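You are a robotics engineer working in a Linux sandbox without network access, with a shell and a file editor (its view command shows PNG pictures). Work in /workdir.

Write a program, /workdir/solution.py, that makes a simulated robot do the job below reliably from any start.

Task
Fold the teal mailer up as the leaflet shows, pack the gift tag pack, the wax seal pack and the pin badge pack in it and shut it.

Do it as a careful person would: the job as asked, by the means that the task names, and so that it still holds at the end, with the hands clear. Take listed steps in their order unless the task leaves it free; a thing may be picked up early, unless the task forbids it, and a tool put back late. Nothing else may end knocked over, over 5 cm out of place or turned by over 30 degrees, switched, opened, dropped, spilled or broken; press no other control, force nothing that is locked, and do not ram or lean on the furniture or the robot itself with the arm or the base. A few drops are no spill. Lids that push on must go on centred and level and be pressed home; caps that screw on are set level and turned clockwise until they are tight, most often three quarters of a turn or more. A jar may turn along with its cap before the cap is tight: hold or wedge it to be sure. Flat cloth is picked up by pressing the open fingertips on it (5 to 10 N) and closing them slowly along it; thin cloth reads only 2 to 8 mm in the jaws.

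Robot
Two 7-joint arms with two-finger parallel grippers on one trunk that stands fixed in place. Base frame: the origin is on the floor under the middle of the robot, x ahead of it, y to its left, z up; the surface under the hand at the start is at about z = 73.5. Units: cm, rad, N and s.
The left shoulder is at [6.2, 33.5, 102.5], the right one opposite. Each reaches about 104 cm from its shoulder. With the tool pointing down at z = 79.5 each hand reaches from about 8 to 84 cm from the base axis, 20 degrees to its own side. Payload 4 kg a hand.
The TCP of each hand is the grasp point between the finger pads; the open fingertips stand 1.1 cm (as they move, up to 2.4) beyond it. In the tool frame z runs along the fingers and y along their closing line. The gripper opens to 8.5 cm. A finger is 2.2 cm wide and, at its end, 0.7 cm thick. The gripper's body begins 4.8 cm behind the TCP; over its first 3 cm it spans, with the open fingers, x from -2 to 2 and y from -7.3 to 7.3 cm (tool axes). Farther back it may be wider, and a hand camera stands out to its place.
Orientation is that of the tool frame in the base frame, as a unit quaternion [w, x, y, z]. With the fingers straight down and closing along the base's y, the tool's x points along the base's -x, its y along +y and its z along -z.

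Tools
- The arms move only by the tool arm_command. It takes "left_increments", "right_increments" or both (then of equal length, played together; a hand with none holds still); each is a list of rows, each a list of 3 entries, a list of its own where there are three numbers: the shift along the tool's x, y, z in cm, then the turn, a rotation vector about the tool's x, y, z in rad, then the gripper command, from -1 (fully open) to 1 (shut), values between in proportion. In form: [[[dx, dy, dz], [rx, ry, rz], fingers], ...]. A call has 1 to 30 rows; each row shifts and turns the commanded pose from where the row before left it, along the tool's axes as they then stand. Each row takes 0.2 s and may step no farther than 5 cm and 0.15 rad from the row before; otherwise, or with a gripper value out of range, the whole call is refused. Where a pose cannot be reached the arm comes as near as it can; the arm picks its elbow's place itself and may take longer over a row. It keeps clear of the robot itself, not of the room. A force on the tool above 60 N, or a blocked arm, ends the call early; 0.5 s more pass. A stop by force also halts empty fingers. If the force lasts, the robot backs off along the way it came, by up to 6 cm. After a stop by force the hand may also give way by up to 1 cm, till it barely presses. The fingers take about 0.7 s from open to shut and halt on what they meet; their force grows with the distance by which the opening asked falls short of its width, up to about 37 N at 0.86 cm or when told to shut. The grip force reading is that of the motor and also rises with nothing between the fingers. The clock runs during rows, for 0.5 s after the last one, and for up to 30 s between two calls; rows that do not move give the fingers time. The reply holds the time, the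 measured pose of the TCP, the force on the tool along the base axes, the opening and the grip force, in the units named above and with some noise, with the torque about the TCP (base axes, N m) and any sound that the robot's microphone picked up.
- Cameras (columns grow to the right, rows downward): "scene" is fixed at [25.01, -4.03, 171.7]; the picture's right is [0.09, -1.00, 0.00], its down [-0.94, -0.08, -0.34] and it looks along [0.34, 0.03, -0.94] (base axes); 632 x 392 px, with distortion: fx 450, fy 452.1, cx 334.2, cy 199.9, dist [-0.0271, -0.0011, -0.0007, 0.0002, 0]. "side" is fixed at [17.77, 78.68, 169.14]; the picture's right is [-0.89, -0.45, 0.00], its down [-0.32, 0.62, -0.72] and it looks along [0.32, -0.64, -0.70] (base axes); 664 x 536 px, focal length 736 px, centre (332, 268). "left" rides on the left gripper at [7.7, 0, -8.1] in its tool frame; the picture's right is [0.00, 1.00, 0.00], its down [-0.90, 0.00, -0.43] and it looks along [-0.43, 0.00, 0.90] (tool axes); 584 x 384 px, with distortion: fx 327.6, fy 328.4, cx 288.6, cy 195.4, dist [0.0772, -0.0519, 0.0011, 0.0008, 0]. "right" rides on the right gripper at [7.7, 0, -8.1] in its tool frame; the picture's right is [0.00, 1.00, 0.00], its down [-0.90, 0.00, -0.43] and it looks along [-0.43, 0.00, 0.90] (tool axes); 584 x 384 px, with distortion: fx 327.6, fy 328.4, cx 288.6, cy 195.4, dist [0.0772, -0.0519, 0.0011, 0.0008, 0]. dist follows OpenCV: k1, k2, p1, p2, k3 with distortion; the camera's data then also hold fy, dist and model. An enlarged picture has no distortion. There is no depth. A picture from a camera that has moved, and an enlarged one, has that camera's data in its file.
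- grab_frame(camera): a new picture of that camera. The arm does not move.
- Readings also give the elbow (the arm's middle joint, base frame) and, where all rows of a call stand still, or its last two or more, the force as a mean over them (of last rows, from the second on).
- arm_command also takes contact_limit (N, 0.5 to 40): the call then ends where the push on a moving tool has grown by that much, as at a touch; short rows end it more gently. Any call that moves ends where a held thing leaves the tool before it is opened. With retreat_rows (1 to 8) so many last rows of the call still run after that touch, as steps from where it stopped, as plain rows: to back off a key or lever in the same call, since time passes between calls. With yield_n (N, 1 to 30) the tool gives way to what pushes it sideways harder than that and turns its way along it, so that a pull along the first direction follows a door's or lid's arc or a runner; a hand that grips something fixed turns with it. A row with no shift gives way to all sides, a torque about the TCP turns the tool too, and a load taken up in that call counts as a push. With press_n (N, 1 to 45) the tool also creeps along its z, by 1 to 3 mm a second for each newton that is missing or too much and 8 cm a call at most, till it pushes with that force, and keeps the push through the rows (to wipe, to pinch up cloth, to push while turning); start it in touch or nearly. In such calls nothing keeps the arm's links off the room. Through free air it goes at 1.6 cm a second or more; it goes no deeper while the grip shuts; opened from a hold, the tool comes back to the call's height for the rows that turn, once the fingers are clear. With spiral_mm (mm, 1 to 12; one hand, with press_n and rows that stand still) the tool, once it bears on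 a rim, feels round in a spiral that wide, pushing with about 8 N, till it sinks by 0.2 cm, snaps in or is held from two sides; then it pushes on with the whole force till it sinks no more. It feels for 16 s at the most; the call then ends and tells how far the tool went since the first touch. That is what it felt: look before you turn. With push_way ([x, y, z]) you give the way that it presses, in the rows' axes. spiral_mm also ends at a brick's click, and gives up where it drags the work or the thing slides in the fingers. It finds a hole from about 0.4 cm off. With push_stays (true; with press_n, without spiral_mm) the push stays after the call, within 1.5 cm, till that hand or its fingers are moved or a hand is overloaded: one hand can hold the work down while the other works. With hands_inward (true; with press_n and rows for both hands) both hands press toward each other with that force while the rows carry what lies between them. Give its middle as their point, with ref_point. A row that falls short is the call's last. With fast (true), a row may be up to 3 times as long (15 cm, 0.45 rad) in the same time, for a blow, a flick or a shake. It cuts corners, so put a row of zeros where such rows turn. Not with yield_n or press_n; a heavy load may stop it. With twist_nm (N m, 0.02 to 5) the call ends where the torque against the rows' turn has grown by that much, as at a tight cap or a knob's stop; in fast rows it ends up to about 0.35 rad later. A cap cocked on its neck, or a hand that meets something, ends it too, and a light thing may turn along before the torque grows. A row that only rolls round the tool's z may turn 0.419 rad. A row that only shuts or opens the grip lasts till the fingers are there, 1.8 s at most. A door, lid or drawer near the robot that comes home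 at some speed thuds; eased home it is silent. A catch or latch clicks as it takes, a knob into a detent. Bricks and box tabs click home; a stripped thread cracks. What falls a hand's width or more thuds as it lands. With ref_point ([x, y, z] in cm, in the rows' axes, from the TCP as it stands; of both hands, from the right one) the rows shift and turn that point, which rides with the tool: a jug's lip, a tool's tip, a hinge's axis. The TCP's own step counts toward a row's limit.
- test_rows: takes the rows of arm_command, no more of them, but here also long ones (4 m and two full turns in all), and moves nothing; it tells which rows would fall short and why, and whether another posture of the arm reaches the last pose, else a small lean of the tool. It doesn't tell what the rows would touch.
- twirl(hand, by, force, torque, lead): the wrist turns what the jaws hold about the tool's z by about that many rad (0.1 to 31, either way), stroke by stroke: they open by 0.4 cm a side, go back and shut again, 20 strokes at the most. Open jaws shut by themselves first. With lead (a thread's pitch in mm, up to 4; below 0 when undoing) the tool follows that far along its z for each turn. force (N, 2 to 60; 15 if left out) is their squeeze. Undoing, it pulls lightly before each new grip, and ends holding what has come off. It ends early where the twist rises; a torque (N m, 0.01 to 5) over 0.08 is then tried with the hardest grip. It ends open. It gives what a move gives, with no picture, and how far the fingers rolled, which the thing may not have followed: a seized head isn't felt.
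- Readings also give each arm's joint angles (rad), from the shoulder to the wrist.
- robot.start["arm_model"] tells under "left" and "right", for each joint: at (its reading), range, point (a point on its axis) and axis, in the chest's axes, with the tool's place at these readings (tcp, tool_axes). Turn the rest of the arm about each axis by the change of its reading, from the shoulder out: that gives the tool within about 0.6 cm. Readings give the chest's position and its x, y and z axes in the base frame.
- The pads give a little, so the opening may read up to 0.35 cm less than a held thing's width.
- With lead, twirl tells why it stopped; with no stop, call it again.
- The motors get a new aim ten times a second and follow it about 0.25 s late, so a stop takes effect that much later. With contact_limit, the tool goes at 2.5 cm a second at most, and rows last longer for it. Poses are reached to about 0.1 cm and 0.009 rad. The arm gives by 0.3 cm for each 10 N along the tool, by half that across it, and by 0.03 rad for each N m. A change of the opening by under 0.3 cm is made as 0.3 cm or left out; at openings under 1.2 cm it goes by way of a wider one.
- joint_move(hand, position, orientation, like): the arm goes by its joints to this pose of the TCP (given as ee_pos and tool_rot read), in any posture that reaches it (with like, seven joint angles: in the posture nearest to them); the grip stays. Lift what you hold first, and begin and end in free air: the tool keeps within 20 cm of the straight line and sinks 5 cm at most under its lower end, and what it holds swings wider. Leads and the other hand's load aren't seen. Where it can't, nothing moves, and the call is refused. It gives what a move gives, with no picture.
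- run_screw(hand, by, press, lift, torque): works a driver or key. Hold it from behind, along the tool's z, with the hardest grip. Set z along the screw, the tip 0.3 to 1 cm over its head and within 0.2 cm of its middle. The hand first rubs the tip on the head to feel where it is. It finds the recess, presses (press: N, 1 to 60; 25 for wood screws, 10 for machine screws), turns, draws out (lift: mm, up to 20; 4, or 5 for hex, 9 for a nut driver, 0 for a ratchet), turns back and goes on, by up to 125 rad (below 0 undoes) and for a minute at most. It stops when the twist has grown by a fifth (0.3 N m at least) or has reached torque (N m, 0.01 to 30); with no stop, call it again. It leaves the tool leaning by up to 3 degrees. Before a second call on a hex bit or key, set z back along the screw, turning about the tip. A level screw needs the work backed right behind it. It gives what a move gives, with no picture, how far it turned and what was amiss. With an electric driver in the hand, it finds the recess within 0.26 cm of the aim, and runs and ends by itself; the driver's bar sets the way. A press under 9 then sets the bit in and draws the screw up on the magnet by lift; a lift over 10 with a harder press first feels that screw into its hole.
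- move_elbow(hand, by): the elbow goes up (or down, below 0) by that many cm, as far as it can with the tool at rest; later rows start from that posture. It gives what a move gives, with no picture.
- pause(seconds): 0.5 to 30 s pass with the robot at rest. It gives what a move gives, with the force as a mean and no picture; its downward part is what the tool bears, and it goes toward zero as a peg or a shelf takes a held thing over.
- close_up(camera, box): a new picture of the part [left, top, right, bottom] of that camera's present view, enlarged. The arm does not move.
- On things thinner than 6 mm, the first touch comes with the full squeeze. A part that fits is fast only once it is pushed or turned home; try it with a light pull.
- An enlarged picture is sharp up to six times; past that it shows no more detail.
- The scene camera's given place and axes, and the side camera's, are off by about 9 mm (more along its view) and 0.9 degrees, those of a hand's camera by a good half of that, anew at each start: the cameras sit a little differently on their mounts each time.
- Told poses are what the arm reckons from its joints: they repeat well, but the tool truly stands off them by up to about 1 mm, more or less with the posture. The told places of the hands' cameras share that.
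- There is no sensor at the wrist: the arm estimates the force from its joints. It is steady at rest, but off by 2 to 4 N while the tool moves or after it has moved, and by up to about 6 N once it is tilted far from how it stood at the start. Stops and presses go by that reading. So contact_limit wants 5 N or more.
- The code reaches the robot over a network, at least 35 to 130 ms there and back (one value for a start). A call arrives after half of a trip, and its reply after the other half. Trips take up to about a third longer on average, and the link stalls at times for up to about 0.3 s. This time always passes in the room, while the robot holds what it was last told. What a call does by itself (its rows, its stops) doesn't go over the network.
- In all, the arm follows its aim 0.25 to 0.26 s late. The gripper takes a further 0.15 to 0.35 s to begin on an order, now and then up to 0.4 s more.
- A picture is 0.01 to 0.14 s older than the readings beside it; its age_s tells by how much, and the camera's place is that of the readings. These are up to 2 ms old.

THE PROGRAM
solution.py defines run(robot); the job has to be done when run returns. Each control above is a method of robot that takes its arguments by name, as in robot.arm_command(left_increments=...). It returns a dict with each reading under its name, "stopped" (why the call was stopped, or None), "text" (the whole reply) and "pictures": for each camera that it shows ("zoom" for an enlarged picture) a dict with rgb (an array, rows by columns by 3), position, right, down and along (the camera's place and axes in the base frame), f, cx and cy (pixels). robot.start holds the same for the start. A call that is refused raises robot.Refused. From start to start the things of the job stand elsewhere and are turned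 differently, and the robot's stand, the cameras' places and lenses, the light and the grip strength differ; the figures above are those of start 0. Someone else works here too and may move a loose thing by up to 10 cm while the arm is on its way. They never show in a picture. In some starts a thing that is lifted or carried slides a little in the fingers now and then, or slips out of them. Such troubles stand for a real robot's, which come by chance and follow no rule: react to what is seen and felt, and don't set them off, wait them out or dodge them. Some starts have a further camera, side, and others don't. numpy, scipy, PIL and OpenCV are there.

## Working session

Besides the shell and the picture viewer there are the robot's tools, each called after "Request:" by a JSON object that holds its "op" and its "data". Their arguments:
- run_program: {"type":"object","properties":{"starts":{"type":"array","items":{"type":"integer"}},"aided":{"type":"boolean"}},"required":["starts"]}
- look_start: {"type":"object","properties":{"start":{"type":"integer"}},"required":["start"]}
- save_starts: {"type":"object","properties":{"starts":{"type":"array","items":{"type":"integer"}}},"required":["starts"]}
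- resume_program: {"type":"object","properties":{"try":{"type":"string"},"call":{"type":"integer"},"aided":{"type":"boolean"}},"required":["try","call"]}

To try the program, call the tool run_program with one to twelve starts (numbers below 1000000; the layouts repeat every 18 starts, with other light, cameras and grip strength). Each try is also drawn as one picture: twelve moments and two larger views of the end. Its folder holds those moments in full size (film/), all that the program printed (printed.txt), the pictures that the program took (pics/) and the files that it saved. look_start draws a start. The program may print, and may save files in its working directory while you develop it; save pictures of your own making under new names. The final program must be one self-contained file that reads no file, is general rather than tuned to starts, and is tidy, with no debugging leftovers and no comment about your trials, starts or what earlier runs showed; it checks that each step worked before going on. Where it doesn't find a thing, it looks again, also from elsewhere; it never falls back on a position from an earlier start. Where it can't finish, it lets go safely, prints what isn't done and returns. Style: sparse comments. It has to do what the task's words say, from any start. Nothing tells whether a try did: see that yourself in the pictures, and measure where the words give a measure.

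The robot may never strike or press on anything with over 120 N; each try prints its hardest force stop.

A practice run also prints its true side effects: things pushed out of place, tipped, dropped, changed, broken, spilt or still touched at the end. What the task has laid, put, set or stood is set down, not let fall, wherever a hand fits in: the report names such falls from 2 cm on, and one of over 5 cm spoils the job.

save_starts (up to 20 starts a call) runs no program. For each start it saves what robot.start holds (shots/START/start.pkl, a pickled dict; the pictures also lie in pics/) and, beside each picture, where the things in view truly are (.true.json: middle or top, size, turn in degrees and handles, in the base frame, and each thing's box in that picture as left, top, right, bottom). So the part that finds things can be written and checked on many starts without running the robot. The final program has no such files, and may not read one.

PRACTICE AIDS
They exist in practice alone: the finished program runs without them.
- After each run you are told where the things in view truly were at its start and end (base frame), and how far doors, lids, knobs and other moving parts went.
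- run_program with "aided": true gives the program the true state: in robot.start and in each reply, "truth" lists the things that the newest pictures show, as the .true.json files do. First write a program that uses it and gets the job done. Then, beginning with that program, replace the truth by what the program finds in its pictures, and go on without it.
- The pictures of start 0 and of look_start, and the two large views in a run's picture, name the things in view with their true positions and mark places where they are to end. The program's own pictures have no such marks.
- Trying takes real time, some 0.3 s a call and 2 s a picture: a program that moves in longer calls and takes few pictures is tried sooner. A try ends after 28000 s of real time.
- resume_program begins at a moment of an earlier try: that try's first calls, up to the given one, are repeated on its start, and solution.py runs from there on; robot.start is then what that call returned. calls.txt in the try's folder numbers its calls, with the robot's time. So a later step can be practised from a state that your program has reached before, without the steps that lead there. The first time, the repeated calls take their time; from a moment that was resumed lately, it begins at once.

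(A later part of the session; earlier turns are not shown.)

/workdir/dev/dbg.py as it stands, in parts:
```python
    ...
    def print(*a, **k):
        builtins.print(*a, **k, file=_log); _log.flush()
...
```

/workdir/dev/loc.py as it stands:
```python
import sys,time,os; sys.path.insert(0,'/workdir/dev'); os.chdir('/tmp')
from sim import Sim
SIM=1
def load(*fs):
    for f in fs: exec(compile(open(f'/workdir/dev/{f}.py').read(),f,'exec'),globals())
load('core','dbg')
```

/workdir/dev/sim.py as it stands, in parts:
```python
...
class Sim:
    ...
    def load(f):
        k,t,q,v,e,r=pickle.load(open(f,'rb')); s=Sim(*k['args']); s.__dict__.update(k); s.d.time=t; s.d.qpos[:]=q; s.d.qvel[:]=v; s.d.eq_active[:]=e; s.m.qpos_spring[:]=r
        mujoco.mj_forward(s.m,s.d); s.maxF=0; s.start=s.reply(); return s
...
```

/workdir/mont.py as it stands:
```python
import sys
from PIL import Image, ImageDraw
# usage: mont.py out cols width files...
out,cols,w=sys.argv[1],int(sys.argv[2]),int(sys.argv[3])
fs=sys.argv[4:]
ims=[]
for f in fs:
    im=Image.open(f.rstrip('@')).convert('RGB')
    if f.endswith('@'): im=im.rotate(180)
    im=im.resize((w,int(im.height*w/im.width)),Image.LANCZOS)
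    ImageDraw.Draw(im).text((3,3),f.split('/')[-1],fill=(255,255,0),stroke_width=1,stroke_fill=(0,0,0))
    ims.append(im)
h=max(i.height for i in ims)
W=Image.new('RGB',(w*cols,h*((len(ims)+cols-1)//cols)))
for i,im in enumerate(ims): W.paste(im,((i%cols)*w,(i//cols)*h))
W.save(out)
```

```bash
cd /workdir; python3 mont.py v/m1.png 3 560 runs/018_start9/film/07_131s.png runs/018_start9/film/08_145s.png runs/018_start9/film/09_172s.png runs/018_start9/rf_left.png runs/018_start9/locked-1_left.png runs/018_start9/locked-1_right.png; cat dev/sim.py
```

```text
"""My own stand-in for the robot and the mailer, for designing motions."""
import numpy as np, mujoco, cv2, copy, pickle
from scipy.spatial.transform import Rotation as Rot
A=np.array
Z0=73.5
def mir(p): return [(x,-y) for x,y in p]
def fx(p): return [(-x,y) for x,y in p]
EAR=[(6.22,9.0),(6.22,14.0),(6.6,14.4),(10.4,14.4),(11.7,12.0),(11.92,9.0)]
WING=[(12.4,8.2),(12.45,9.0),(12.85,10.0),(13.55,11.0),(14.7,12.0),(16.15,13.0),(17.1,13.55),(20.85,13.55),(22.8,8.2)]
def rect(x0,x1,y0,y1): return [(x0,y0),(x1,y0),(x1,y1),(x0,y1)]
PAN={'base':(None,None,None,[rect(-5.9,5.9,-9.33,9.33)],0)}
PAN['front wall']=('base',(-5.9,0),(0,1,0),[rect(-12.12,-5.9,-9,9)],18)
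PAN['back wall']=('base',(5.9,0),(0,-1,0),[rect(5.9,12.21,-9,9)],18)
PAN['lid']=('back wall',(12.21,0),(0,-1,0),[rect(12.21,23.5,-8.2,8.2)],16.4)
t=[(23.5,7.72),(26.8,7.72),(28,7.4),(28.8,6.6),(29.1,5.4)]
PAN['tuck flap']=('lid',(23.5,0),(0,-1,0),[t+mir(t)[::-1]],15.4)
for n,s in(('left',1),('right',-1)):
    m=(lambda p:p) if s>0 else mir
    ax=(s,0,0)
    PAN[n+' front ear']=('front wall',(-9.12,9*s),ax,[m(fx(EAR))],5.7)
    PAN[n+' back ear']=('back wall',(9.12,9*s),ax,[m(EAR)],5.7)
    PAN[n+' lid wing']=('lid',(17.77,8.2*s),ax,[m(WING)],10.4)
    PAN[n+' outer wall']=('base',(0,9.33*s),ax,[m([(-5.85,9.33),(-6,10),(-6,15.62),(6,15.62),(6,10),(5.85,9.33)])],11.8)
    PAN[n+' wall top']=(n+' outer wall',(0,15.62*s),ax,[m(rect(-5.58,5.58,15.62,16.31))],11.2)
    PAN[n+' inner wall']=(n+' wall top',(0,16.31*s),ax,[m([(-5.55,16.31),(-5.28,22.27),(5.28,22.27),(5.55,16.31)])],11.2)
PACKS={'gift tag pack':(8.8,5.2),'wax seal pack':(7,4.8),'pin badge pack':(7.8,4.4)}
def V(a): return ' '.join(f'{x/100:.6f}' for x in np.ravel(a))
def build(box,packs,mu_f,mu_c,mu_t,kk,edge):
    meshes=[]
    def mesh(pts):
        meshes.append(f'<mesh name="m{len(meshes)}" vertex="{V(pts)}"/>'); return f'm{len(meshes)-1}'
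    def body(n):
        par,piv,ax,polys,L=PAN[n]; piv=A(piv or (0,0))
        if par is None:
            s=f'<body name="{n}" pos="{V([box[0],box[1],Z0+.15])}" euler="0 0 {np.radians(box[2])}"><freejoint name="base"/>'
        else:
            pp=A(PAN[par][1] or (0,0)); k=kk*L*0.573
            s=f'<body name="{n}" pos="{V([*(piv-pp),0])}"><joint name="{n}" axis="{ax[0]} {ax[1]} 0" range="-2.0 2.97" stiffness="{k}" damping="{k*0.02}" armature="2e-5" frictionloss="{k*0.02}" solreflimit="0.004 1"/>'
        for p in polys:
            q=A(p)-piv; pts=[(x,y,z) for x,y in q for z in(-.15,.15)]
            s+=f'<geom type="mesh" mesh="{mesh(pts)}" density="170" friction="{mu_c}" rgba=".25 .6 .58 1"/>'
        if 'inner' in n:
            sg=1 if 'left' in n else -1
            s+=f'<site name="{n}" pos="{V([0,sg*6.1,0])}"/>'
            for x in(-3,3): s+=f'<geom type="box" pos="{V([x,sg*6.03,0])}" size="{V([1.05,.09,.15])}" density="170" friction="{mu_c}" rgba="1 1 1 1"/>'
        if par is None:
            for nn,sg in(('left',1),('right',-1)): s+=f'<site name="{nn} slot" pos="{V([0,sg*8.64,.19])}"/>'
        for c in PAN:
            if PAN[c][0]==n: s+=body(c)
        return s+'</body>'
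    def hand(h):
        G='class="g"'
        s=f'<body name="{h}" pos="0 {1 if h=="left" else -1} 2" gravcomp="1"><freejoint name="{h}"/><inertial pos="0 0 0" mass="2" diaginertia=".02 .02 .02"/>'
        s+=f'<geom {G} type="mesh" mesh="{mesh([(x,y*k,z) for x in(-1.25,1.25) for k in(1,-1) for y,z in((1.5,-4.9),(4.3,-8.3),(3.75,-10.5))])}"/>'
        s+=f'<geom {G} type="cylinder" pos="{V([0,0,-12.6])}" size="{V([3.75,2.6])}"/>'
        s+=f'<geom {G} type="cylinder" pos="{V([0,0,-24])}" size="{V([4.3,9])}" rgba=".8 .8 .8 1"/>'
        s+=f'<geom {G} type="box" pos="{V([5.3,0,-16.5])}" size="{V([2.2,4.6,1.8])}" rgba=".8 .8 .8 1"/>'
        s+=f'<geom {G} type="box" pos="{V([-4.3,0,-10.4])}" size="{V([1.2,1.8,2.1])}"/>'
        s+=f'<geom {G} type="box" pos="{V([8.5,0,-9.8])}" euler="0 -0.445 0" size="{V([1.8,1.8,1.7])}"/>'
        for i in(0,1):
            f=f'{h}{i}'; I='<inertial pos="0 0 0" mass=".01" diaginertia="1e-5 1e-5 1e-5"/>'
            def cap(a,b,w,r):
                d=A(b)-a; n=A([-d[1],d[0]])/np.linalg.norm(d); e=d/np.linalg.norm(d)
                P=[A(a)+r*n,A(a)-r*n,A(b)+r*n,A(b)-r*n,A(a)-.8*r*e+.5*r*n,A(a)-.8*r*e-.5*r*n,A(b)+.8*r*e+.5*r*n,A(b)+.8*r*e-.5*r*n]
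                return f'<geom {G} type="mesh" mesh="{mesh([(x,*p) for p in P for x in(-w,w)])}"/>'
            s+=f'<body euler="0 0 {i*np.pi}" gravcomp="1"><body name="{f}s" pos="{V([0,1.32,-7.77])}" gravcomp="1"><joint name="{f}s" class="f"/>{I}{cap((0,0),(3.7,4.4),1.7,.6)}'
            s+=f'<body name="{f}f" pos="{V([0,3.7,4.4])}" gravcomp="1"><joint name="{f}f" class="f"/>{I}'
            pad=[(x*k,y,z) for k in(1,-1) for y in(-.75,-.1) for x,z in((1.1,.7),(1.1,4.1),(.98,4.36),(.72,4.47))]
            s+=f'<geom {G} name="{f}pad" type="mesh" mesh="{mesh(pad)}" friction="{mu_f}" rgba=".55 .55 .55 1"/>'
            fo=[(x,y,z) for x in(-.7,.7) for y,z in((-.1,3.82),(.3,3.82),(.52,3.35),(2.35,-.4),(2.2,-1.1),(1.6,-1.2),(-.5,-.2),(-.5,.4))]
            s+=f'<geom {G} type="mesh" mesh="{mesh(fo)}"/></body></body>'
            s+=f'<body name="{f}d" pos="{V([0,3.06,-8.37])}" gravcomp="1"><joint name="{f}d" class="f"/>{I}{cap((0,0),(3.15,-.41),.5,.6)}{cap((3.15,-.41),(3.76,4.35),1.3,.55)}</body></body>'
        return s+'</body>'
    wb=body('base')+hand('left')+hand('right')
    col={'g':'.95 .5 .7','w':'.8 .15 .15','p':'.9 .8 .1'}
    for n,(x,y,a) in packs.items():
        wb+=f'<body name="{n}" pos="{V([x,y,Z0+.8])}" euler="0 0 {np.radians(a)}"><freejoint name="{n}"/><geom type="box" size="{V([PACKS[n][0]/2,PACKS[n][1]/2,.8])}" mass=".03" friction="{mu_c}" rgba="{col[n[0]]} 1"/></body>'
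    eq=''.join(f'<joint joint1="{h}{i}{k}" joint2="{h}0s" polycoef="0 {c} 0 0 0" solref=".004 1" solimp=".99 .999 .001"/>' for h in('left','right') for i,k,c in((0,'f',-1),(0,'d',1),(1,'s',1),(1,'f',-1),(1,'d',1)))
    eq+=''.join(f'<connect name="{n} latch" site1="{n} inner wall" site2="{n} slot" active="false" solref=".01 1"/>' for n in('left','right'))
    return f'''<mujoco><compiler angle="radian"/><option timestep="0.002" integrator="implicitfast" cone="elliptic" impratio="10" noslip_iterations="4"><flag multiccd="enable"/></option>
<default><geom solref="0.004 1" solimp=".98 .995 .001" contype="1" conaffinity="7"/><default class="g"><geom priority="1" friction=".6" rgba=".2 .2 .2 1" contype="2" conaffinity="1" mass="0"/></default><default class="f"><joint axis="1 0 0" armature=".002" damping=".02"/></default></default>
<asset>{''.join(meshes)}</asset><worldbody><geom name="table" type="box" pos="{edge/100+.5} 0 {Z0/100-.015}" size=".5 .8 .015" friction="{mu_t}" rgba=".87 .73 .5 1"/>{wb}</worldbody><equality>{eq}</equality></mujoco>'''
def w2q(w): return np.arctan2(3.7,4.4)-np.arcsin(np.clip((3.7-(8.54-w)/2)/5.749,-1,1))
def q2w(q): return 8.54-2*(3.7-5.749*np.sin(np.arctan2(3.7,4.4)-q))
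H=('left','right')
class Refused(Exception): pass
class Sim:
    Refused=Refused
    def __init__(s,box=(54,0,0),packs={},mu_f=1.,mu_c=.4,mu_t=.3,kk=.017,edge=30.,frac=.58,seed=0,err=0.):
        s.args=(box,packs,mu_f,mu_c,mu_t,kk,edge)
        s.m=m=mujoco.MjModel.from_xml_string(build(*s.args)); s.d=d=mujoco.MjData(m); s.frac=frac
        s.rng=np.random.default_rng(seed); s.off={h:s.rng.normal(0,err,3) for h in H}
        s.J=[n for n in PAN if PAN[n][0]]; s.ja=A([m.joint(n).qposadr[0] for n in s.J])
        s.lo=np.zeros(len(s.J)); s.peak=np.zeros(len(s.J))
        s.cmd={};s.aim={};s.w={};s.wa={};s.F={};s.stay={h:None for h in H}; s.hist=[]; s.maxF=0; s.frames=[]; s.every=None; s.sounds=[]; s.trace=[]
        for h,y in(('left',20),('right',-25)):
            s.cmd[h]=[A([50.,y,103]),np.diag([-1.,1,-1])]; s.aim[h]=copy.deepcopy(s.cmd[h]); s.w[h]=s.wa[h]=8.5; s.F[h]=np.zeros(3)
            a=m.joint(h).qposadr[0]; d.qpos[a:a+7]=[*s.cmd[h][0]/100,0,0,1,0]
        s.wq={h:[8.5]*12 for h in H}
        s.ix={h:(m.body(h).id,m.joint(h).qposadr[0],m.joint(h).dofadr[0],m.joint(h+'0s').qposadr[0],m.joint(h+'0s').dofadr[0]) for h in H}
        mujoco.mj_forward(m,d); s.tick(5); s.start=s.reply()
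    def pose(s,h):
        b=s.ix[h][0]; return s.d.xpos[b]*100-s.off[h],s.d.xmat[b].reshape(3,3).copy()
    def tick(s,n=1):
        m,d=s.m,s.d
        for _ in range(n):   # 20 ms
            tq={}
            for h in H:
                c,a=s.cmd[h],s.aim[h]
                if s.stay[h]: s.creep(h,*s.stay[h])
                a[0]=a[0]+(c[0]-a[0])*.14; a[1]=a[1]@Rot.from_rotvec(Rot.from_matrix(a[1].T@c[1]).as_rotvec()*.14).as_matrix()
                s.wq[h].append(s.w[h]); w=s.wq[h].pop(0); s.wa[h]+=np.clip(w-s.wa[h],-.25,.25)
                q=np.zeros(4); mujoco.mju_mat2Quat(q,a[1].ravel()); tq[h]=((a[0]+s.off[h])/100,q,w2q(s.wa[h]-(.3 if s.wa[h]<.05 else 0)),np.clip(q2w(d.qpos[s.ix[h][3]])-w,0,.86))
            e=np.zeros(3)
            for k in range(10):
                for h in H:
                    b,qa,da,ga,gd=s.ix[h]; p,q,g,short=tq[h]
                    dp=p-d.qpos[qa:qa+3]; z=s.aim[h][1][:,2]
                    F=5500*dp-2200*z*(z@dp); d.qfrc_applied[da:da+3]=F-170*d.qvel[da:da+3]
                    mujoco.mju_subQuat(e,q,d.qpos[qa+3:qa+7]); d.qfrc_applied[da+3:da+6]=33*e-1.4*d.qvel[da+3:da+6]
                    lim=(18+22*short)*.11
                    d.qfrc_applied[gd]=min(max(200*(g-d.qpos[ga])-1.5*d.qvel[gd],-lim),lim)
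                mujoco.mj_step(m,d)
            mujoco.mj_rnePostConstraint(m,d)
            for h in H:
                b=s.ix[h][0]; f=d.cfrc_ext[b:b+9,3:].sum(0); s.F[h]+=(f-s.F[h])*.3; s.maxF=max(s.maxF,np.linalg.norm(s.F[h]))
            q=d.qpos[s.ja]; r=m.qpos_spring[s.ja]; y=np.radians(14.5)
            s.peak=np.maximum(s.peak,q)
            s.lo=np.minimum(s.lo,q); up=s.frac*(q-y); r=np.where(q-r>y,np.maximum(r,np.minimum(up,q-y)),r)
            top=s.frac*np.maximum(s.peak-y,0); r=np.where(r-q>y,np.minimum(r,np.maximum(top-s.frac*(top-q-y),q+y)),r)
            m.qpos_spring[s.ja]=r
            for n in H:
                i=m.equality(n+' latch').id
                if not d.eq_active[i]:
                    v=d.body('base').xmat.reshape(3,3).T@(d.site(n+' inner wall').xpos-d.site(n+' slot').xpos)*100
                    if abs(v[1])<.15 and v[2]<.1: d.eq_active[i]=1; s.sounds.append('click')
            if s.every and d.time>=s.nxt: s.nxt=d.time+s.every; s.frames.append((d.time,d.qpos.copy()))
            if round(d.time*50)%10==0: s.trace.append((d.time,{h:(*s.pose(h),s.width(h)) for h in H}))
    def film(s,every): s.every=every; s.nxt=0; s.frames=[]
    def creep(s,h,n,way):
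        s.cmd[h][0]=s.cmd[h][0]+way*np.clip((n+s.F[h]@way)*.15,-2,2)*.02
    def width(s,h): return q2w(s.d.qpos[s.ix[h][3]])
    def ang(s): return {n:round(float(np.degrees(s.d.qpos[a])),1) for n,a in zip(s.J,s.ja)}
    def truth(s):
        out=[]
        for n in ['base']+list(s.args[1]):
            b=s.d.body(n); M=b.xmat.reshape(3,3); yaw=np.degrees(np.arctan2(M[1,0],M[0,0]))
            out.append(dict(name='teal mailer' if n=='base' else n,centre=np.round(b.xpos*100,1).tolist(),yaw=round(yaw-(90 if n=='base' else 0),0),tilt=round(np.degrees(np.arccos(min(M[2,2],1))))))
        for n,a in s.ang().items(): out.append(dict(name='teal mailer '+n,now=a,pivot=np.round(s.d.body(n).xpos*100,1).tolist()))
        return out
    def reply(s,stopped=None):
        r=dict(stopped=stopped,t=round(s.d.time,1),pictures={},truth=s.truth(),text=' '.join(s.sounds)); s.sounds=[]
        for h in H:
            p,M=s.pose(h); q=Rot.from_matrix(M).as_quat()
            r.update({h+'_ee_pos':np.round(p,2).tolist(),h+'_tool_rot':[q[3],*q[:3]],h+'_force':np.round(s.F[h],1).tolist(),h+'_width':round(max(s.width(h),0),2),h+'_gripper_force':0})
        return r
    def arm_command(s,left_increments=None,right_increments=None,contact_limit=None,press_n=None,push_stays=False,push_way=None,**k):
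        R={h:r for h,r in zip(H,(left_increments,right_increments)) if r}; n=len(next(iter(R.values())))
        assert n<=30 and all(len(r)==n for r in R.values())
        for h,rows in R.items():
            s.stay[h]=None
            for r in rows:
                if np.linalg.norm(r[0])>5.001 or (np.linalg.norm(r[1])>.1501 and (np.hypot(*r[1][:2])>1e-4 or abs(r[1][2])>.419)): raise Refused(f'row too long {r}')
        F0={h:s.F[h].copy() for h in R}; way={h:s.cmd[h][1]@A(push_way or [0,0,1.]) for h in R}; stop=None
        for i in range(n):
            N=10 if not contact_limit else int(max(10,max(np.linalg.norm(R[h][i][0]) for h in R)/2.5*50))
            st={h:(s.cmd[h][1]@A(R[h][i][0])/N,Rot.from_rotvec(A(R[h][i][1])/N).as_matrix()) for h in R}
            for h in R: s.w[h]=(1-R[h][i][2])*4.25
            for j in range(N):
                for h in R:
                    s.cmd[h]=[s.cmd[h][0]+st[h][0],s.cmd[h][1]@st[h][1]]
                    if press_n: s.creep(h,press_n,way[h])
                s.tick()
                for h in R:
                    if np.linalg.norm(s.F[h])>60: stop='force above 60 N'
                    if contact_limit and np.linalg.norm(s.F[h]-F0[h])>contact_limit: stop='the force on the tool changed by as much as was asked'
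                if stop: break
            if stop:
                for h in R: s.cmd[h]=list(s.pose(h))
                break
        if press_n and not stop:
            for h in R: s.stay[h]=(press_n,way[h])
        s.tick(25)
        if not push_stays:
            for h in R: s.stay[h]=None
        r=s.reply(stop); s.tick(4); return r
    def joint_move(s,hand,position,orientation,like=None):
        p0,M0=s.cmd[hand]; q=orientation; M=Rot.from_quat([*q[1:],q[0]]).as_matrix(); rv=Rot.from_matrix(M0.T@M).as_rotvec(); s.stay[hand]=None
        for f in np.linspace(0,1,100): s.cmd[hand]=[p0+(A(position)-p0)*f,M0@Rot.from_rotvec(rv*f).as_matrix()]; s.tick()
        s.tick(25); return s.reply()
    def pause(s,seconds): s.tick(int(seconds*50)); return s.reply()
    def grab_frame(s,camera): return dict(pictures={camera:dict(rgb=np.zeros((4,4,3),'u1'))},truth=s.truth())
    def close_up(s,camera,box): return s.grab_frame('zoom')
    def arms(s,t0=0):
        from arm import Arm
        ar=s.__dict__.setdefault('_ar',{h:Arm(h) for h in H}); worst={h:[0,0,9,0,0] for h in H}; dmin=(99,0)
        for t,P in s.trace:
            L={}
            for h in H:
                e,a,w,J=ar[h].to(*P[h][:2]); q=ar[h].q; W=worst[h]; L[h]=J[3],J[5],P[h][0]-P[h][1][:,2]*8
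                if t<t0: continue
                if e+a/5>W[0]: W[0:2]=e+a/5,t
                W[2]=min(W[2],q[5]); W[3]=max(W[3],abs(q[6])); W[4]=max(W[4],q[3])
            f=np.linspace(0,1,8)[:,None]; X={h:np.vstack([L[h][i]+f*(L[h][i+1]-L[h][i]) for i in(0,1)]) for h in H}
            if t>=t0: dmin=min(dmin,(np.linalg.norm(X['left'][:,None]-X['right'],axis=2).min(),t))
        s.trace=[]
        return ' '.join(f'{h[0]}: short {w[0]:.1f}@{w[1]:.1f} q6min {w[2]:.2f} q7max {w[3]:.2f} q4max {w[4]:.2f};' for h,w in worst.items())+f' arm gap {dmin[0]:.1f}@{dmin[1]:.1f}'
    def save(s,f):
        d=s.d; pickle.dump(({k:v for k,v in s.__dict__.items() if k not in('m','d','frames')},d.time,d.qpos.copy(),d.qvel.copy(),d.eq_active.copy(),s.m.qpos_spring.copy()),open(f,'wb'))
    @staticmethod
    def load(f):
        k,t,q,v,e,r=pickle.load(open(f,'rb')); s=Sim(*k['args']); s.__dict__.update(k); s.d.time=t; s.d.qpos[:]=q; s.d.qvel[:]=v; s.d.eq_active[:]=e; s.m.qpos_spring[:]=r
        mujoco.mj_forward(s.m,s.d); s.maxF=0; s.start=s.reply(); return s
    def faces(s):
        if hasattr(s,'_fc'): return s._fc
        from scipy.spatial import ConvexHull
        m=s.m; out=[]
        for g in range(1,m.ngeom):
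            z=m.geom_size[g]
            if m.geom_type[g]==7: i=m.geom_dataid[g]; v=m.mesh_vert[m.mesh_vertadr[i]:m.mesh_vertadr[i]+m.mesh_vertnum[i]].astype(float)
            elif m.geom_type[g]==6: v=A([(a,b,c) for a in(-1,1) for b in(-1,1) for c in(-1,1)])*z
            else: v=A([(z[0]*np.cos(a),z[0]*np.sin(a),c*z[1]) for a in np.arange(12)*np.pi/6 for c in(-1,1)])
            h=ConvexHull(v); fs=[]
            for e in np.unique(np.round(h.equations,4),axis=0):
                P=v[abs(v@e[:3]+e[3])<1.2e-4]
                if len(P)>2: fs.append((e[:3],P))
            out.append((g,fs))
        s._fc=out; return out
    def render(s,eye,at,f=700,size=(400,300),qpos=None,up=(0,0,1)):
        m=s.m; d=s.d
        if qpos is not None: d=mujoco.MjData(m); d.qpos[:]=qpos; mujoco.mj_kinematics(m,d)
        eye=A(eye,float); z=A(at)-eye; z/=np.linalg.norm(z); x=np.cross(z,up); x/=np.linalg.norm(x); C=A([x,np.cross(z,x),z]); W,Hh=size
        im=np.zeros((Hh,W,3),'u1'); im[:]=(222,190,135); zb=np.zeros((Hh,W),'f4'); L=A([-.35,.45,.82])
        e=s.args[6]; a,b=[((A([e,y,Z0])-eye)@C.T) for y in(-30,30)]
        if min(a[2],b[2])>1: cv2.line(im,*[tuple(np.round(v[:2]/v[2]*f+(W/2,Hh/2)).astype(int).tolist()) for v in(a,b)],(90,60,30))
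        for g,fs in s.faces():
            M=d.geom_xmat[g].reshape(3,3); o=d.geom_xpos[g]*100
            for n,P in fs:
                nw=M@n; Q=(P@M.T*100+o-eye)@C.T; nc=C@nw; k=nc@Q[0]
                if k>=0 or Q[:,2].min()<1: continue
                uv=Q[:,:2]/Q[:,2:]*f+(W/2,Hh/2); a=np.maximum(np.floor(uv.min(0)).astype(int),0); b=np.minimum(np.ceil(uv.max(0)).astype(int)+1,size)
                if (b<=a).any(): continue
                mk=np.zeros((b[1]-a[1],b[0]-a[0]),'u1'); hull=cv2.convexHull(np.round((uv-a)*16).astype('i4'))
                cv2.fillConvexPoly(mk,hull,2,8,4); cv2.polylines(mk,[hull],True,1,1,8,4)
                iz=(nc[0]*(np.arange(a[0],b[0])-W/2)[None]/f+nc[1]*(np.arange(a[1],b[1])-Hh/2)[:,None]/f+nc[2])/k
                iz=np.clip(iz,1/Q[:,2].max(),1/Q[:,2].min()); Zb=zb[a[1]:b[1],a[0]:b[0]]; w=(mk>0)&(iz>Zb); Zb[w]=iz[w]
                c=m.geom_rgba[g,:3]*255*(.72+.38*(nw@L)); im[a[1]:b[1],a[0]:b[0]][w]=np.clip(c[None]*np.where(mk[w]==1,.65,1)[:,None],0,255)
        return im
    def sheet(s,name,views=((-45,-25,35),),n=12,cols=4,t0=0,t1=1e9,f=620,at=(0,0,6),size=(400,300)):
        fr=[x for x in s.frames if t0<=x[0]<=t1]; fr=[fr[i] for i in np.unique(np.linspace(0,len(fr)-1,n).astype(int))]; ims=[]
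        b=s.args[0]; M=Rot.from_euler('z',b[2],degrees=True).as_matrix(); o=A([b[0],b[1],Z0])
        for t,q in fr:
            for v in views:
                im=s.render(o+M@(A(v)+at),o+M@A(at),f,size,q); cv2.putText(im,f'{t:.1f}',(3,14),0,.5,(200,0,0)); ims.append(im)
        while len(ims)%cols: ims.append(ims[0]*0)
        cv2.imwrite(name,np.vstack([np.hstack(ims[i:i+cols]) for i in range(0,len(ims),cols)])[...,::-1])
    def touches(s,t0,t1,hand=None):
        m=s.m; d=mujoco.MjData(m); last=None
        for t,q in s.frames:
            if not t0<=t<=t1: continue
            d.qpos[:]=q; mujoco.mj_kinematics(m,d); mujoco.mj_collision(m,d); S=set()
            for c in d.contact:
                g=sorted(c.geom,key=lambda g:m.geom_contype[g]); 
                if m.geom_contype[g[1]]!=2: continue
                b=m.body(m.geom_bodyid[g[1]]); k=g[1]-b.geomadr[0]; n=b.name
                if hand and not n.startswith(hand): continue
                part=n[0]+':'+(['palm','cyl','arm','mount','rear','cam'][k] if n in H else {'f':['pad','foll'][k%2],'s':'inner','d':'outer'}[n[-1]]+n[-2])
                S.add(part+'-'+(''.join(w[0] for w in m.body(m.geom_bodyid[g[0]]).name.split()) or 'T'))
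            if S!=last: print(f'{t:.1f}',*sorted(S),end=' | '); last=S
        print()
```

View /workdir/v/m1.png

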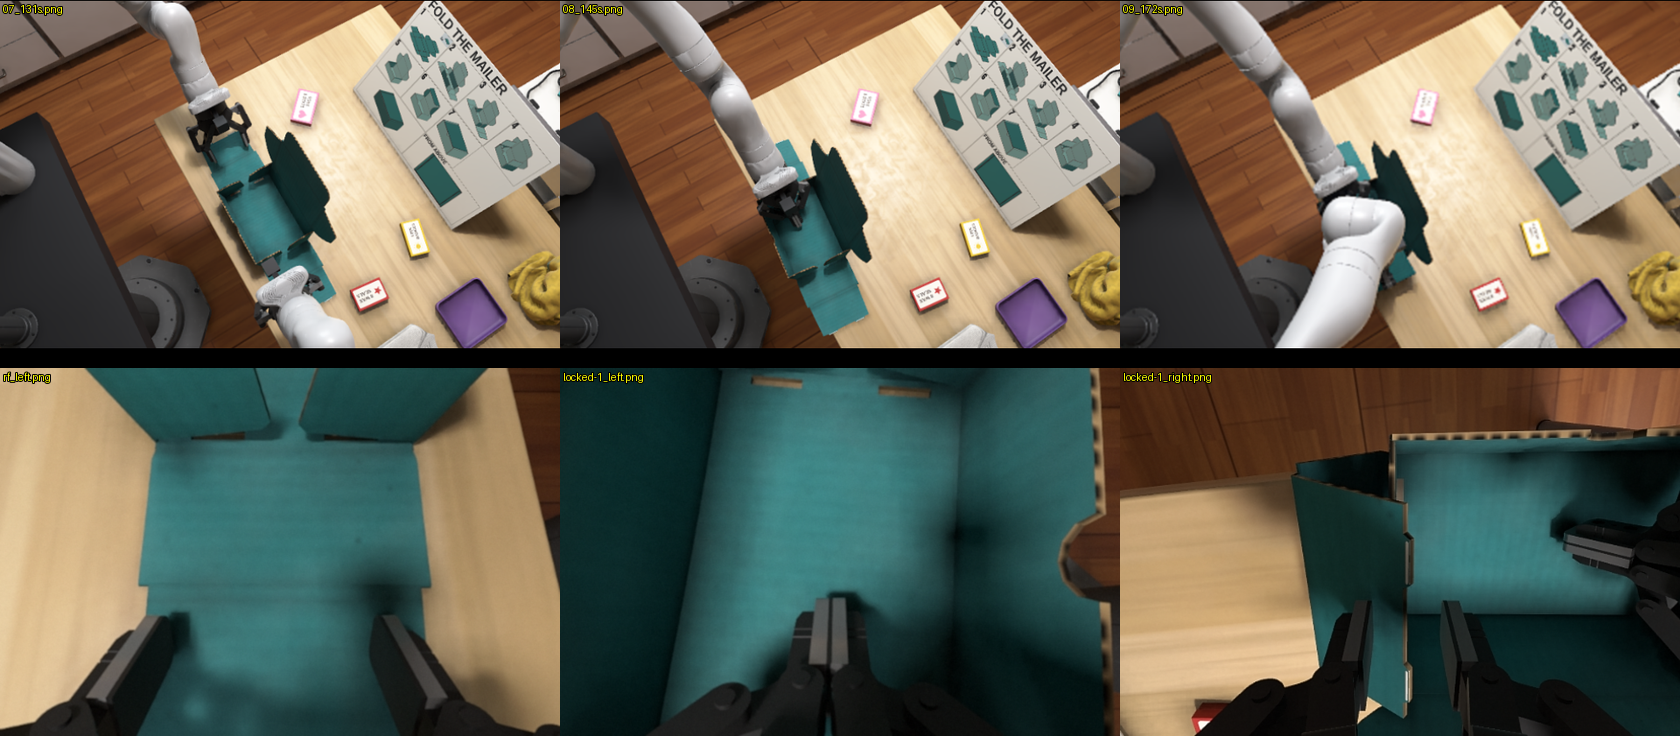

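```bash
cd /workdir; python3 - <<'E'
import pickle,glob
for r in ('018_start9','018_start8','016_start9'):
  for n in 'back front lf lb rb rf slid-1 curled-1 locked-1 slid1 curled1 locked1'.split():
    o=''
    for c in ('left','right','scene'):
        try: p,t=pickle.load(open(f'runs/{r}/{n}_{c}.pkl','rb'))
        except Exception as e: continue
        o+=f" {c[0]}:"+str([t[k].get('now') if k in t else '-' for k in ('back wall','front wall','lid')])
    if o: print(r,n,o)
p,t=pickle.load(open('runs/018_start9/rf_scene.pkl','rb'))
for k,v in t.items(): print(k,v)
E
```

```text
018_start9 back  l:['-', '-', '-'] r:['-', '-', '-'] s:['-', '-', '-']
018_start9 front  l:[82.6, 82.9, 0.4] r:[82.6, 82.9, 0.4] s:[82.6, 82.9, 0.4]
018_start9 lf  l:['-', '-', '-'] r:['-', '-', '-'] s:['-', '-', '-']
018_start9 lb  l:['-', '-', '-'] r:['-', '-', '-'] s:['-', '-', '-']
018_start9 rb  l:['-', '-', '-'] r:['-', '-', '-'] s:['-', '-', '-']
018_start9 rf  l:['-', '-', '-'] r:['-', '-', '-'] s:['-', '-', '-']
018_start9 slid-1  l:[76.8, 81.0, -0.3] r:[76.8, 81.0, -0.3] s:[76.8, 81.0, -0.3]
018_start9 curled-1  l:[75.6, 75.6, -0.3] r:[75.6, 75.6, -0.3] s:[75.6, 75.6, -0.3]
018_start9 locked-1  l:[77.6, 77.5, '-'] r:[77.6, 77.5, '-'] s:[77.6, 77.5, '-']
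018_start9 slid1  l:[77.4, 77.5, -0.3] r:[77.4, 77.5, -0.3] s:[77.4, 77.5, -0.3]
018_start9 curled1  l:[77.4, 77.5, -0.3] r:[77.4, 77.5, -0.3] s:[77.4, 77.5, -0.3]
018_start9 locked1  l:[77.4, 77.5, '-'] r:[77.4, 77.5, '-'] s:[77.4, 77.5, '-']
018_start8 back  l:['-', '-', '-'] r:['-', '-', '-'] s:['-', '-', '-']
018_start8 front  l:[83.0, 83.6, 0.4] r:[83.0, 83.6, 0.4] s:[83.0, 83.6, 0.4]
018_start8 lf  l:['-', '-', '-'] r:['-', '-', '-'] s:['-', '-', '-']
018_start8 lb  l:['-', '-', '-'] r:['-', '-', '-'] s:['-', '-', '-']
018_start8 rb  l:['-', '-', '-'] r:['-', '-', '-'] s:['-', '-', '-']
018_start8 rf  l:['-', '-', '-'] r:['-', '-', '-'] s:['-', '-', '-']
018_start8 slid-1  l:[77.8, 82.1, -0.2] r:[77.8, 82.1, -0.2] s:[77.8, 82.1, -0.2]
018_start8 curled-1  l:[77.2, 79.1, -0.2] r:[77.2, 79.1, -0.2] s:[77.2, 79.1, -0.2]
018_start8 locked-1  l:[79.8, 80.0, '-'] r:[79.8, 80.0, '-'] s:[79.8, 80.0, '-']
018_start8 slid1  l:[79.6, 80.0, -0.2] r:[79.6, 80.0, -0.2] s:[79.6, 80.0, -0.2]
018_start8 curled1  l:[79.4, 80.0, -0.2] r:[79.4, 80.0, -0.2] s:[79.4, 80.0, -0.2]
018_start8 locked1  l:[79.4, 80.0, '-'] r:[79.4, 80.0, '-'] s:[79.4, 80.0, '-']
teal mailer {'name': 'teal mailer', 'centre': [51.2, -5.9, 73.7], 'size': [18.6, 11.8, 0.3], 'yaw': -91.0, 'tilt': 0, 'foot_top_z': [73.5, 73.8]}
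gift tag pack {'name': 'gift tag pack', 'centre': [73.8, 13.2, 74.3], 'size': [8.8, 5.2, 1.6], 'yaw': 45.0, 'tilt': 0, 'foot_top_z': [73.5, 75.1]}
inside {'name': 'teal mailer inside', 'top': [51.6, -5.9, 73.8], 'size': [14.2, 9.1], 'yaw': -91.0}
wax seal pack {'name': 'wax seal pack', 'centre': [62.0, -32.3, 74.3], 'size': [7.0, 4.8, 1.6], 'yaw': 172.0, 'tilt': 0, 'foot_top_z': [73.5, 75.1]}
pin badge pack {'name': 'pin badge pack', 'centre': [77.8, -27.4, 74.3], 'size': [7.8, 4.4, 1.6], 'yaw': 72.0, 'tilt': 0, 'foot_top_z': [73.5, 75.1]}
left inner wall {'name': 'teal mailer left inner wall', 'centre': [51.6, 13.5, 73.6], 'handles': [[51.7, 15.8, 73.6]], 'moves': 'turns', 'axis': [1.0, -0.02, 0.0], 'pivot': [51.6, 10.4, 73.6], 'now': 0.4, 'shut_open': [90.0, 0.0]}
left wall top {'name': 'teal mailer left wall top', 'centre': [51.6, 10.1, 73.6], 'moves': 'turns', 'axis': [1.0, -0.02, 0.0], 'pivot': [51.6, 9.7, 73.7], 'now': -0.4, 'shut_open': [90.0, 0.0]}
left outer wall {'name': 'teal mailer left outer wall', 'centre': [51.5, 6.6, 73.7], 'moves': 'turns', 'axis': [1.0, -0.02, 0.0], 'pivot': [51.4, 3.4, 73.7], 'now': 0.0, 'shut_open': [90.0, 0.0]}
right front ear {'name': 'teal mailer right front ear', 'centre': [47.3, -14.8, 77.0], 'handles': [[49.4, -14.8, 76.9]], 'moves': 'turns', 'axis': [-0.15, 0.0, 0.99], 'pivot': [44.7, -14.8, 76.8], 'now': 90.8, 'shut_open': [90.0, 0.0]}
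left back ear {'name': 'teal mailer left back ear', 'centre': [55.3, 3.0, 77.1], 'handles': [[53.2, 3.1, 77.1]], 'moves': 'turns', 'axis': [0.19, 0.0, 0.98], 'pivot': [57.9, 2.9, 76.8], 'now': 89.6, 'shut_open': [90.0, 0.0]}
left front ear {'name': 'teal mailer left front ear', 'centre': [47.7, 3.2, 77.0], 'handles': [[49.8, 3.1, 76.9]], 'moves': 'turns', 'axis': [0.15, 0.0, -0.99], 'pivot': [45.0, 3.2, 76.8], 'now': 89.9, 'shut_open': [90.0, 0.0]}
right wall top {'name': 'teal mailer right wall top', 'centre': [50.9, -21.9, 73.7], 'moves': 'turns', 'axis': [-1.0, 0.02, 0.0], 'pivot': [50.9, -21.5, 73.7], 'now': -0.4, 'shut_open': [90.0, 0.0]}
right inner wall {'name': 'teal mailer right inner wall', 'centre': [50.8, -25.3, 73.7], 'handles': [[50.8, -27.6, 73.7]], 'moves': 'turns', 'axis': [-1.0, 0.02, 0.0], 'pivot': [50.9, -22.2, 73.7], 'now': 0.4, 'shut_open': [90.0, 0.0]}
right outer wall {'name': 'teal mailer right outer wall', 'centre': [51.0, -18.4, 73.7], 'moves': 'turns', 'axis': [-1.0, 0.02, 0.0], 'pivot': [51.0, -15.2, 73.7], 'now': 0.1, 'shut_open': [90.0, 0.0]}
right back ear {'name': 'teal mailer right back ear', 'centre': [54.9, -15.0, 77.1], 'handles': [[52.8, -15.0, 77.1]], 'moves': 'turns', 'axis': [-0.19, 0.0, -0.98], 'pivot': [57.6, -15.0, 76.8], 'now': 88.8, 'shut_open': [90.0, 0.0]}
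right lid wing {'name': 'teal mailer right lid wing', 'centre': [59.3, -16.6, 85.5], 'handles': [[59.4, -18.9, 86.7]], 'moves': 'turns', 'axis': [-0.2, 0.0, -0.98], 'pivot': [59.3, -14.3, 85.3], 'now': 0.0, 'shut_open': [90.0, 0.0]}
```

```bash
cd /workdir; python3 - <<'E'
import pickle,glob,numpy as np
for r in ('018_start9','018_start8'):
  for n in 'back front lf lb rb rf slid-1 curled-1 locked-1 slid1 curled1 locked1'.split():
    p,t=pickle.load(open(f'runs/{r}/{n}_scene.pkl','rb'))
    o=''
    for k in ('left back ear','right back ear','left lid wing','right lid wing','left front ear','right front ear'):
        if k in t: a=t[k]['axis']; o+=f" {k}:{np.degrees(np.arctan2(abs(a[2]),np.hypot(a[0],a[1]))):.1f}"
    print(r,n,o)
E
./S 016 9 200 | head -50
```

```text
018_start9 back  left back ear:83.7 right back ear:83.7 left lid wing:84.2 right lid wing:84.2 right front ear:1.1
018_start9 front  right back ear:82.5 right lid wing:83.1 left front ear:83.1 right front ear:83.1
018_start9 lf  right back ear:82.5 left lid wing:83.1 right lid wing:83.1 left front ear:81.4 right front ear:81.4
018_start9 lb  left back ear:79.6 right back ear:79.6 left lid wing:79.6 left front ear:81.4 right front ear:81.4
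018_start9 rb  left back ear:79.0 right back ear:79.0 right lid wing:78.5 left front ear:81.4 right front ear:81.4
018_start9 rf  left back ear:79.0 right back ear:79.0 right lid wing:78.5 left front ear:81.4 right front ear:81.4
018_start9 slid-1  left back ear:76.6 right back ear:76.6 left lid wing:76.6 left front ear:80.7 right front ear:80.7
018_start9 curled-1  left back ear:75.4 right back ear:75.4 left front ear:75.4 right front ear:75.4
018_start9 locked-1  left back ear:77.9 right back ear:77.9 right lid wing:77.3 left front ear:77.9 right front ear:77.9
018_start9 slid1  left back ear:77.3 right back ear:77.3 left front ear:77.3 right front ear:77.3
018_start9 curled1  left back ear:77.3 right back ear:77.3 left front ear:77.3 right front ear:77.3
018_start9 locked1  left back ear:77.3 right back ear:77.3 left lid wing:77.2 left front ear:77.3 right front ear:77.3
018_start8 back  left back ear:84.2 right back ear:84.2 left lid wing:84.3 right lid wing:84.3 right front ear:1.1
018_start8 front  right back ear:83.1 right lid wing:83.7 left front ear:83.7 right front ear:83.7
018_start8 lf  right back ear:83.1 left lid wing:83.7 right lid wing:83.7 left front ear:82.0 right front ear:82.0
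018_start8 lb  left back ear:80.2 right back ear:80.2 left lid wing:79.6 left front ear:82.0 right front ear:82.0
018_start8 rb  left back ear:80.8 right back ear:80.8 right lid wing:80.8 left front ear:82.0 right front ear:82.0
018_start8 rf  left back ear:80.8 right back ear:80.8 right lid wing:80.8 left front ear:82.0 right front ear:82.0
018_start8 slid-1  left back ear:77.9 right back ear:77.9 left lid wing:77.9 left front ear:81.9 right front ear:81.9
018_start8 curled-1  left back ear:77.3 right back ear:77.3 left front ear:79.0 right front ear:79.0
018_start8 locked-1  left back ear:79.5 right back ear:79.5 right lid wing:79.5 left front ear:80.1 right front ear:80.1
018_start8 slid1  left back ear:79.6 right back ear:79.6 left front ear:80.2 right front ear:80.2
018_start8 curled1  left back ear:79.6 right back ear:79.6 left front ear:80.2 right front ear:80.2
018_start8 locked1  left back ear:79.6 right back ear:79.6 left lid wing:79.0 left front ear:80.2 right front ear:80.2
air #1 t=2.5 box [49.4, -8.1] -5 |l e0.00,0.0 F[-0 -1 -1] w0.0 |r e0.00,0.0 F[ 1 -0 0] w0.0
over #5 t=9.9 box [50.8, -8.8] 2 fw=116 |l e0.54,1.3 F[-2 2 28] w0.0 |r e0.28,0.6 F[-3 2 3] w0.0
n12 #6 t=11.7 box [50.8, -8.8] 2 fw=126 |r e0.00,0.0 F[-2 1 4] w0.0
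n25 #7 t=13.5 box [50.8, -8.8] 2 fw=143 lfe=-16 rfe=-16 |r e0.00,0.0 F[-5 -1 21] w0.0
n45 #8 t=15.2 box [50.8, -8.8] 2 fw=155 lfe=-56 rfe=-56 |r e0.00,0.0 F[-6 -1 43] w0.0
rest #10 t=18.5 box [50.8, -8.8] 2 fw=82 lfe=-25 rfe=-25 |l e0.56,1.3 F[-3 2 31] w0.0 |r e0.00,0.0 F[-0 -0 -0] w0.0
pinch #13 t=25.8 box [50.8, -8.8] 2 fw=82 lfe=-25 rfe=-25 |l e0.01,0.3 F[0 1 1] w0.29
rolled #15 t=29.6 box [50.8, -8.6, 75.0] 2 t6 fw=82 lbe=3 lfe=-26 low=4 lwt=2 rfe=-25 |l e0.00,0.0 F[ 0 -1 1] w0.29 |r e0.00,0.0 F[-2 0 -2] w0.0
hooked #17 t=31.3 box [50.8, -8.6, 74.7] 2 t5 fw=82 lbe=3 lfe=-26 low=3 rfe=-25 |l e0.00,0.0 F[-1 -0 4] w0.29 |r e0.00,0.0 F[-0 0 -2] w0.0
pre #18 t=32.1 box [50.8, -8.6, 74.7] 2 t5 fw=82 lbe=3 lfe=-26 low=3 rfe=-25 |l e0.00,0.1 F[-1 -0 4] w0.29 |r e0.00,0.0 F[ 0 1 -1] w0.0
rest #19 t=32.9 box [50.8, -8.6, 74.7] 2 t5 fw=82 lbe=3 lfe=-26 low=3 rfe=-25 |l e0.00,0.1 F[-1 -0 4] w0.29 |r e0.00,0.0 F[-0 2 -1] w0.0
up #21 t=36.5 box [50.8, -8.6, 74.7] 2 t5 fw=82 lfe=-26 low=3 rfe=-25 |l e0.01,0.1 F[-0 0 2] w0.29 |r e0.08,0.6 F[ 0 0 -1] w8.21
(6, 8.3) #22 t=37.8 box [50.8, -8.6, 74.7] 2 t5 fw=82 lfe=-26 low=3 rfe=-25 |r e0.09,0.5 F[-0 0 -1] w8.21
(5.2, 7) #23 t=39.2 box [50.8, -8.6, 74.7] 2 t5 fw=82 lfe=-26 low=3 rfe=-25 |r e0.13,0.5 F[-1 0 -2] w6.52
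(5.2, 5.6) #24 t=40.7 box [50.8, -8.6, 74.6] 2 t5 fw=82 lfe=-26 low=3 rfe=-25 |r e0.14,0.5 F[-0 -0 -1] w5.2
(5.8, 4.2) #25 t=41.9 box [50.8, -8.6, 74.6] 2 t5 fw=82 lfe=-26 low=3 rfe=-25 |r e0.11,0.3 F[-1 1 -1] w3.92
(6.9, 3.2) #26 t=43.0 box [50.8, -8.6, 74.6] 2 t5 fw=82 lfe=-26 low=3 rfe=-25 |r e0.16,0.4 F[ 0 0 -1] w2.59
(7.9, 2.9) #27 t=44.1 box [50.8, -8.6, 74.6] 2 t5 fw=82 lfe=-26 low=3 rfe=-25 |r e0.11,0.2 F[ 0 1 -1] w1.6
(8.3, 2.9) #28 t=45.1 box [50.8, -8.6, 74.6] 2 t5 fw=82 lfe=-26 low=3 rfe=-25 |r e0.12,0.2 F[ 0 1 -0] w1.21
(8.65, 2.9) #29 t=46.6 box [50.8, -8.6, 74.6] 2 t5 fw=82 lfe=-26 low=3 rfe=-25 |r e0.08,0.2 F[ 0 0 -0] w0.65
open #32 t=48.2 box [50.8, -8.6, 74.6] 2 t5 fw=82 lfe=-26 low=3 rfe=-25 |l e0.02,0.1 F[0 1 2] w0.29 |r e0.13,0.1 F[ 0 0 -0] w3.04
```

```bash
cd /workdir; cat dev/t3.py dev/t4.py; cat dev/arm.py | head -60; ls /tmp/*.pkl; python3 - <<'E'
import pickle
s=pickle.load(open('/workdir/shots/0/start.pkl','rb'))
for h in ('left','right'):
    m=s['arm_model'][h]; print(m.keys() if isinstance(m,dict) else type(m))
    js=m['joints'] if 'joints' in m else m
    print([j['range'] for j in js])
E
```

```text
exec(open('/workdir/dev/loc.py').read()); load('f1','f2','e','e2')
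s=Sim((52,-7,15),edge=41); s.film(.1); run(s); print(s.arms(),s.maxF); s.save('/tmp/c.pkl')
exec(open('/workdir/dev/loc.py').read()); load('f1','f2','e','e2')
s=Sim.load('/tmp/b.pkl'); s.film(.1); R=Tap(s); H=Hands(R); t=s.d.time; sides(R,H,41); print(s.arms(t),s.maxF); s.save('/tmp/c.pkl')
s.sheet('/workdir/v/a.png',n=15,cols=5,t0=t+8,t1=t+30,views=((-50,-12,18),),at=(-6,-9,4),f=520,size=(260,210))
import numpy as np,pickle
from scipy.spatial.transform import Rotation as Rot
A=np.array
_S=pickle.load(open('/workdir/shots/0/start.pkl','rb')); CH=A([0,0,102.5])
def rod(a,t):
    K=A([[0,-a[2],a[1]],[a[2],0,-a[0]],[-a[1],a[0],0]]); return np.eye(3)+np.sin(t)*K+(1-np.cos(t))*K@K
class Arm:
    def __init__(s,h):
        m=_S['arm_model'][h]; s.h=h; s.at=A(m['at']); s.rg=A(m['range']); s.P=A(m['point'])+CH; s.ax=A(m['axis']); s.ax/=np.linalg.norm(s.ax,axis=1)[:,None]
        s.tcp=A(m['tcp'])+CH; s.M=Rot.from_matrix(A(m['tool_axes']).T).as_matrix(); s.q=s.at.copy()
    def fk(s,q):
        R=np.eye(3); t=np.zeros(3); P=[];X=[]
        for i in range(7):
            P.append(R@s.P[i]+t); X.append(R@s.ax[i]); r=rod(s.ax[i],q[i]-s.at[i]); t=t+R@(s.P[i]-r@s.P[i]); R=R@r
        return R@s.tcp+t,R@s.M,A(P),A(X)
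    def ik(s,p,M,q=None,n=30,null=1.):
        q=(s.q if q is None else q).copy(); mid=s.rg.mean(1); hw=(s.rg[:,1]-s.rg[:,0])/2
        for it in range(n):
            c,R,P,X=s.fk(q); e=np.r_[(p-c)/20,Rot.from_matrix(M@R.T).as_rotvec()]
            J=np.vstack([np.cross(X,c-P).T/20,X.T]); Ji=J.T@np.linalg.inv(J@J.T+1e-3*np.eye(6))
            u=(q-mid)/hw; g=-np.sign(u)*np.maximum(abs(u)-.75,0)*2
            ge=np.cross(X,P[3]-P)[:,2]*(np.arange(7)<3)/150
            N=np.eye(7)-np.linalg.pinv(J)@J
            dq=Ji@e+(N@(g+ge)*.3*null if it<n-3 else 0); q=np.clip(q+dq*min(1,.3/abs(dq).max()),s.rg[:,0],s.rg[:,1])
        c,R,P,X=s.fk(q); return q,np.linalg.norm(p-c),np.degrees(np.linalg.norm(Rot.from_matrix(M@R.T).as_rotvec())),P
    def to(s,p,M,step=4):
        c,R,_,_=s.fk(s.q); rv=Rot.from_matrix(R.T@M).as_rotvec(); k=int(max(np.linalg.norm(p-c)/step,np.linalg.norm(rv)/.15))+1; worst=0
        for j in range(1,k+1):
            s.q,e,a,P=s.ik(c+(p-c)*j/k,R@Rot.from_rotvec(rv*j/k).as_matrix(),n=8); worst=max(worst,e)
        return e,a,worst,P
if __name__=='__main__':
    np.set_printoptions(precision=2,suppress=True)
    exec(open('/workdir/dev/lib0.py').read().split('import builtins')[0]); exec(open('/workdir/dev/e.py').read())
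    a=Arm('left'); print(a.fk(A([-0.119, 1.023, -0.695, 1.604, 0.307, 0.541, 2.646]))[0],a.to(A([55.07,5.7,75.96]),mat([0.001, 0.009, 0.976, -0.216]))[:3],a.q)
    a=Arm('right'); print(a.to(A([54.63, -9.99, 79.08]),DOWN)[:3],a.q,'real [0.045, 0.962, -0.737, 1.473, 0.716, 0.993, 2.15]')
    for bx,by in((43,0),(48,-8),(54.5,0),(54.5,-8),(54.5,5)):
        B=Box(bx,by,0); a=Arm('left'); p,M,_=side(B,'back',1,80,6.3,6,30,0); a.to(p+[0,5,15],DOWN); a.to(p+[0,5,15],rx(-60)@DOWN); a.to(p+[0,5,15],M)
        for th in(80,40,130):
            e,an,w,P=a.to(*side(B,'back',1,th,6.3,6,30,0)[:2]); print(bx,by,th,f'{e:.1f} {an:.1f} {w:.1f}',a.q,'el',P[3].round(),'wr',P[5].round())
/tmp/B_side.pkl
/tmp/a.pkl
/tmp/b.pkl
/tmp/c.pkl
dict_keys(['at', 'range', 'point', 'axis', 'slides', 'tcp', 'tool_axes'])Traceback (most recent call last):
  File "<stdin>", line 6, in <module>
TypeError: string indices must be integers, not 'str'
```

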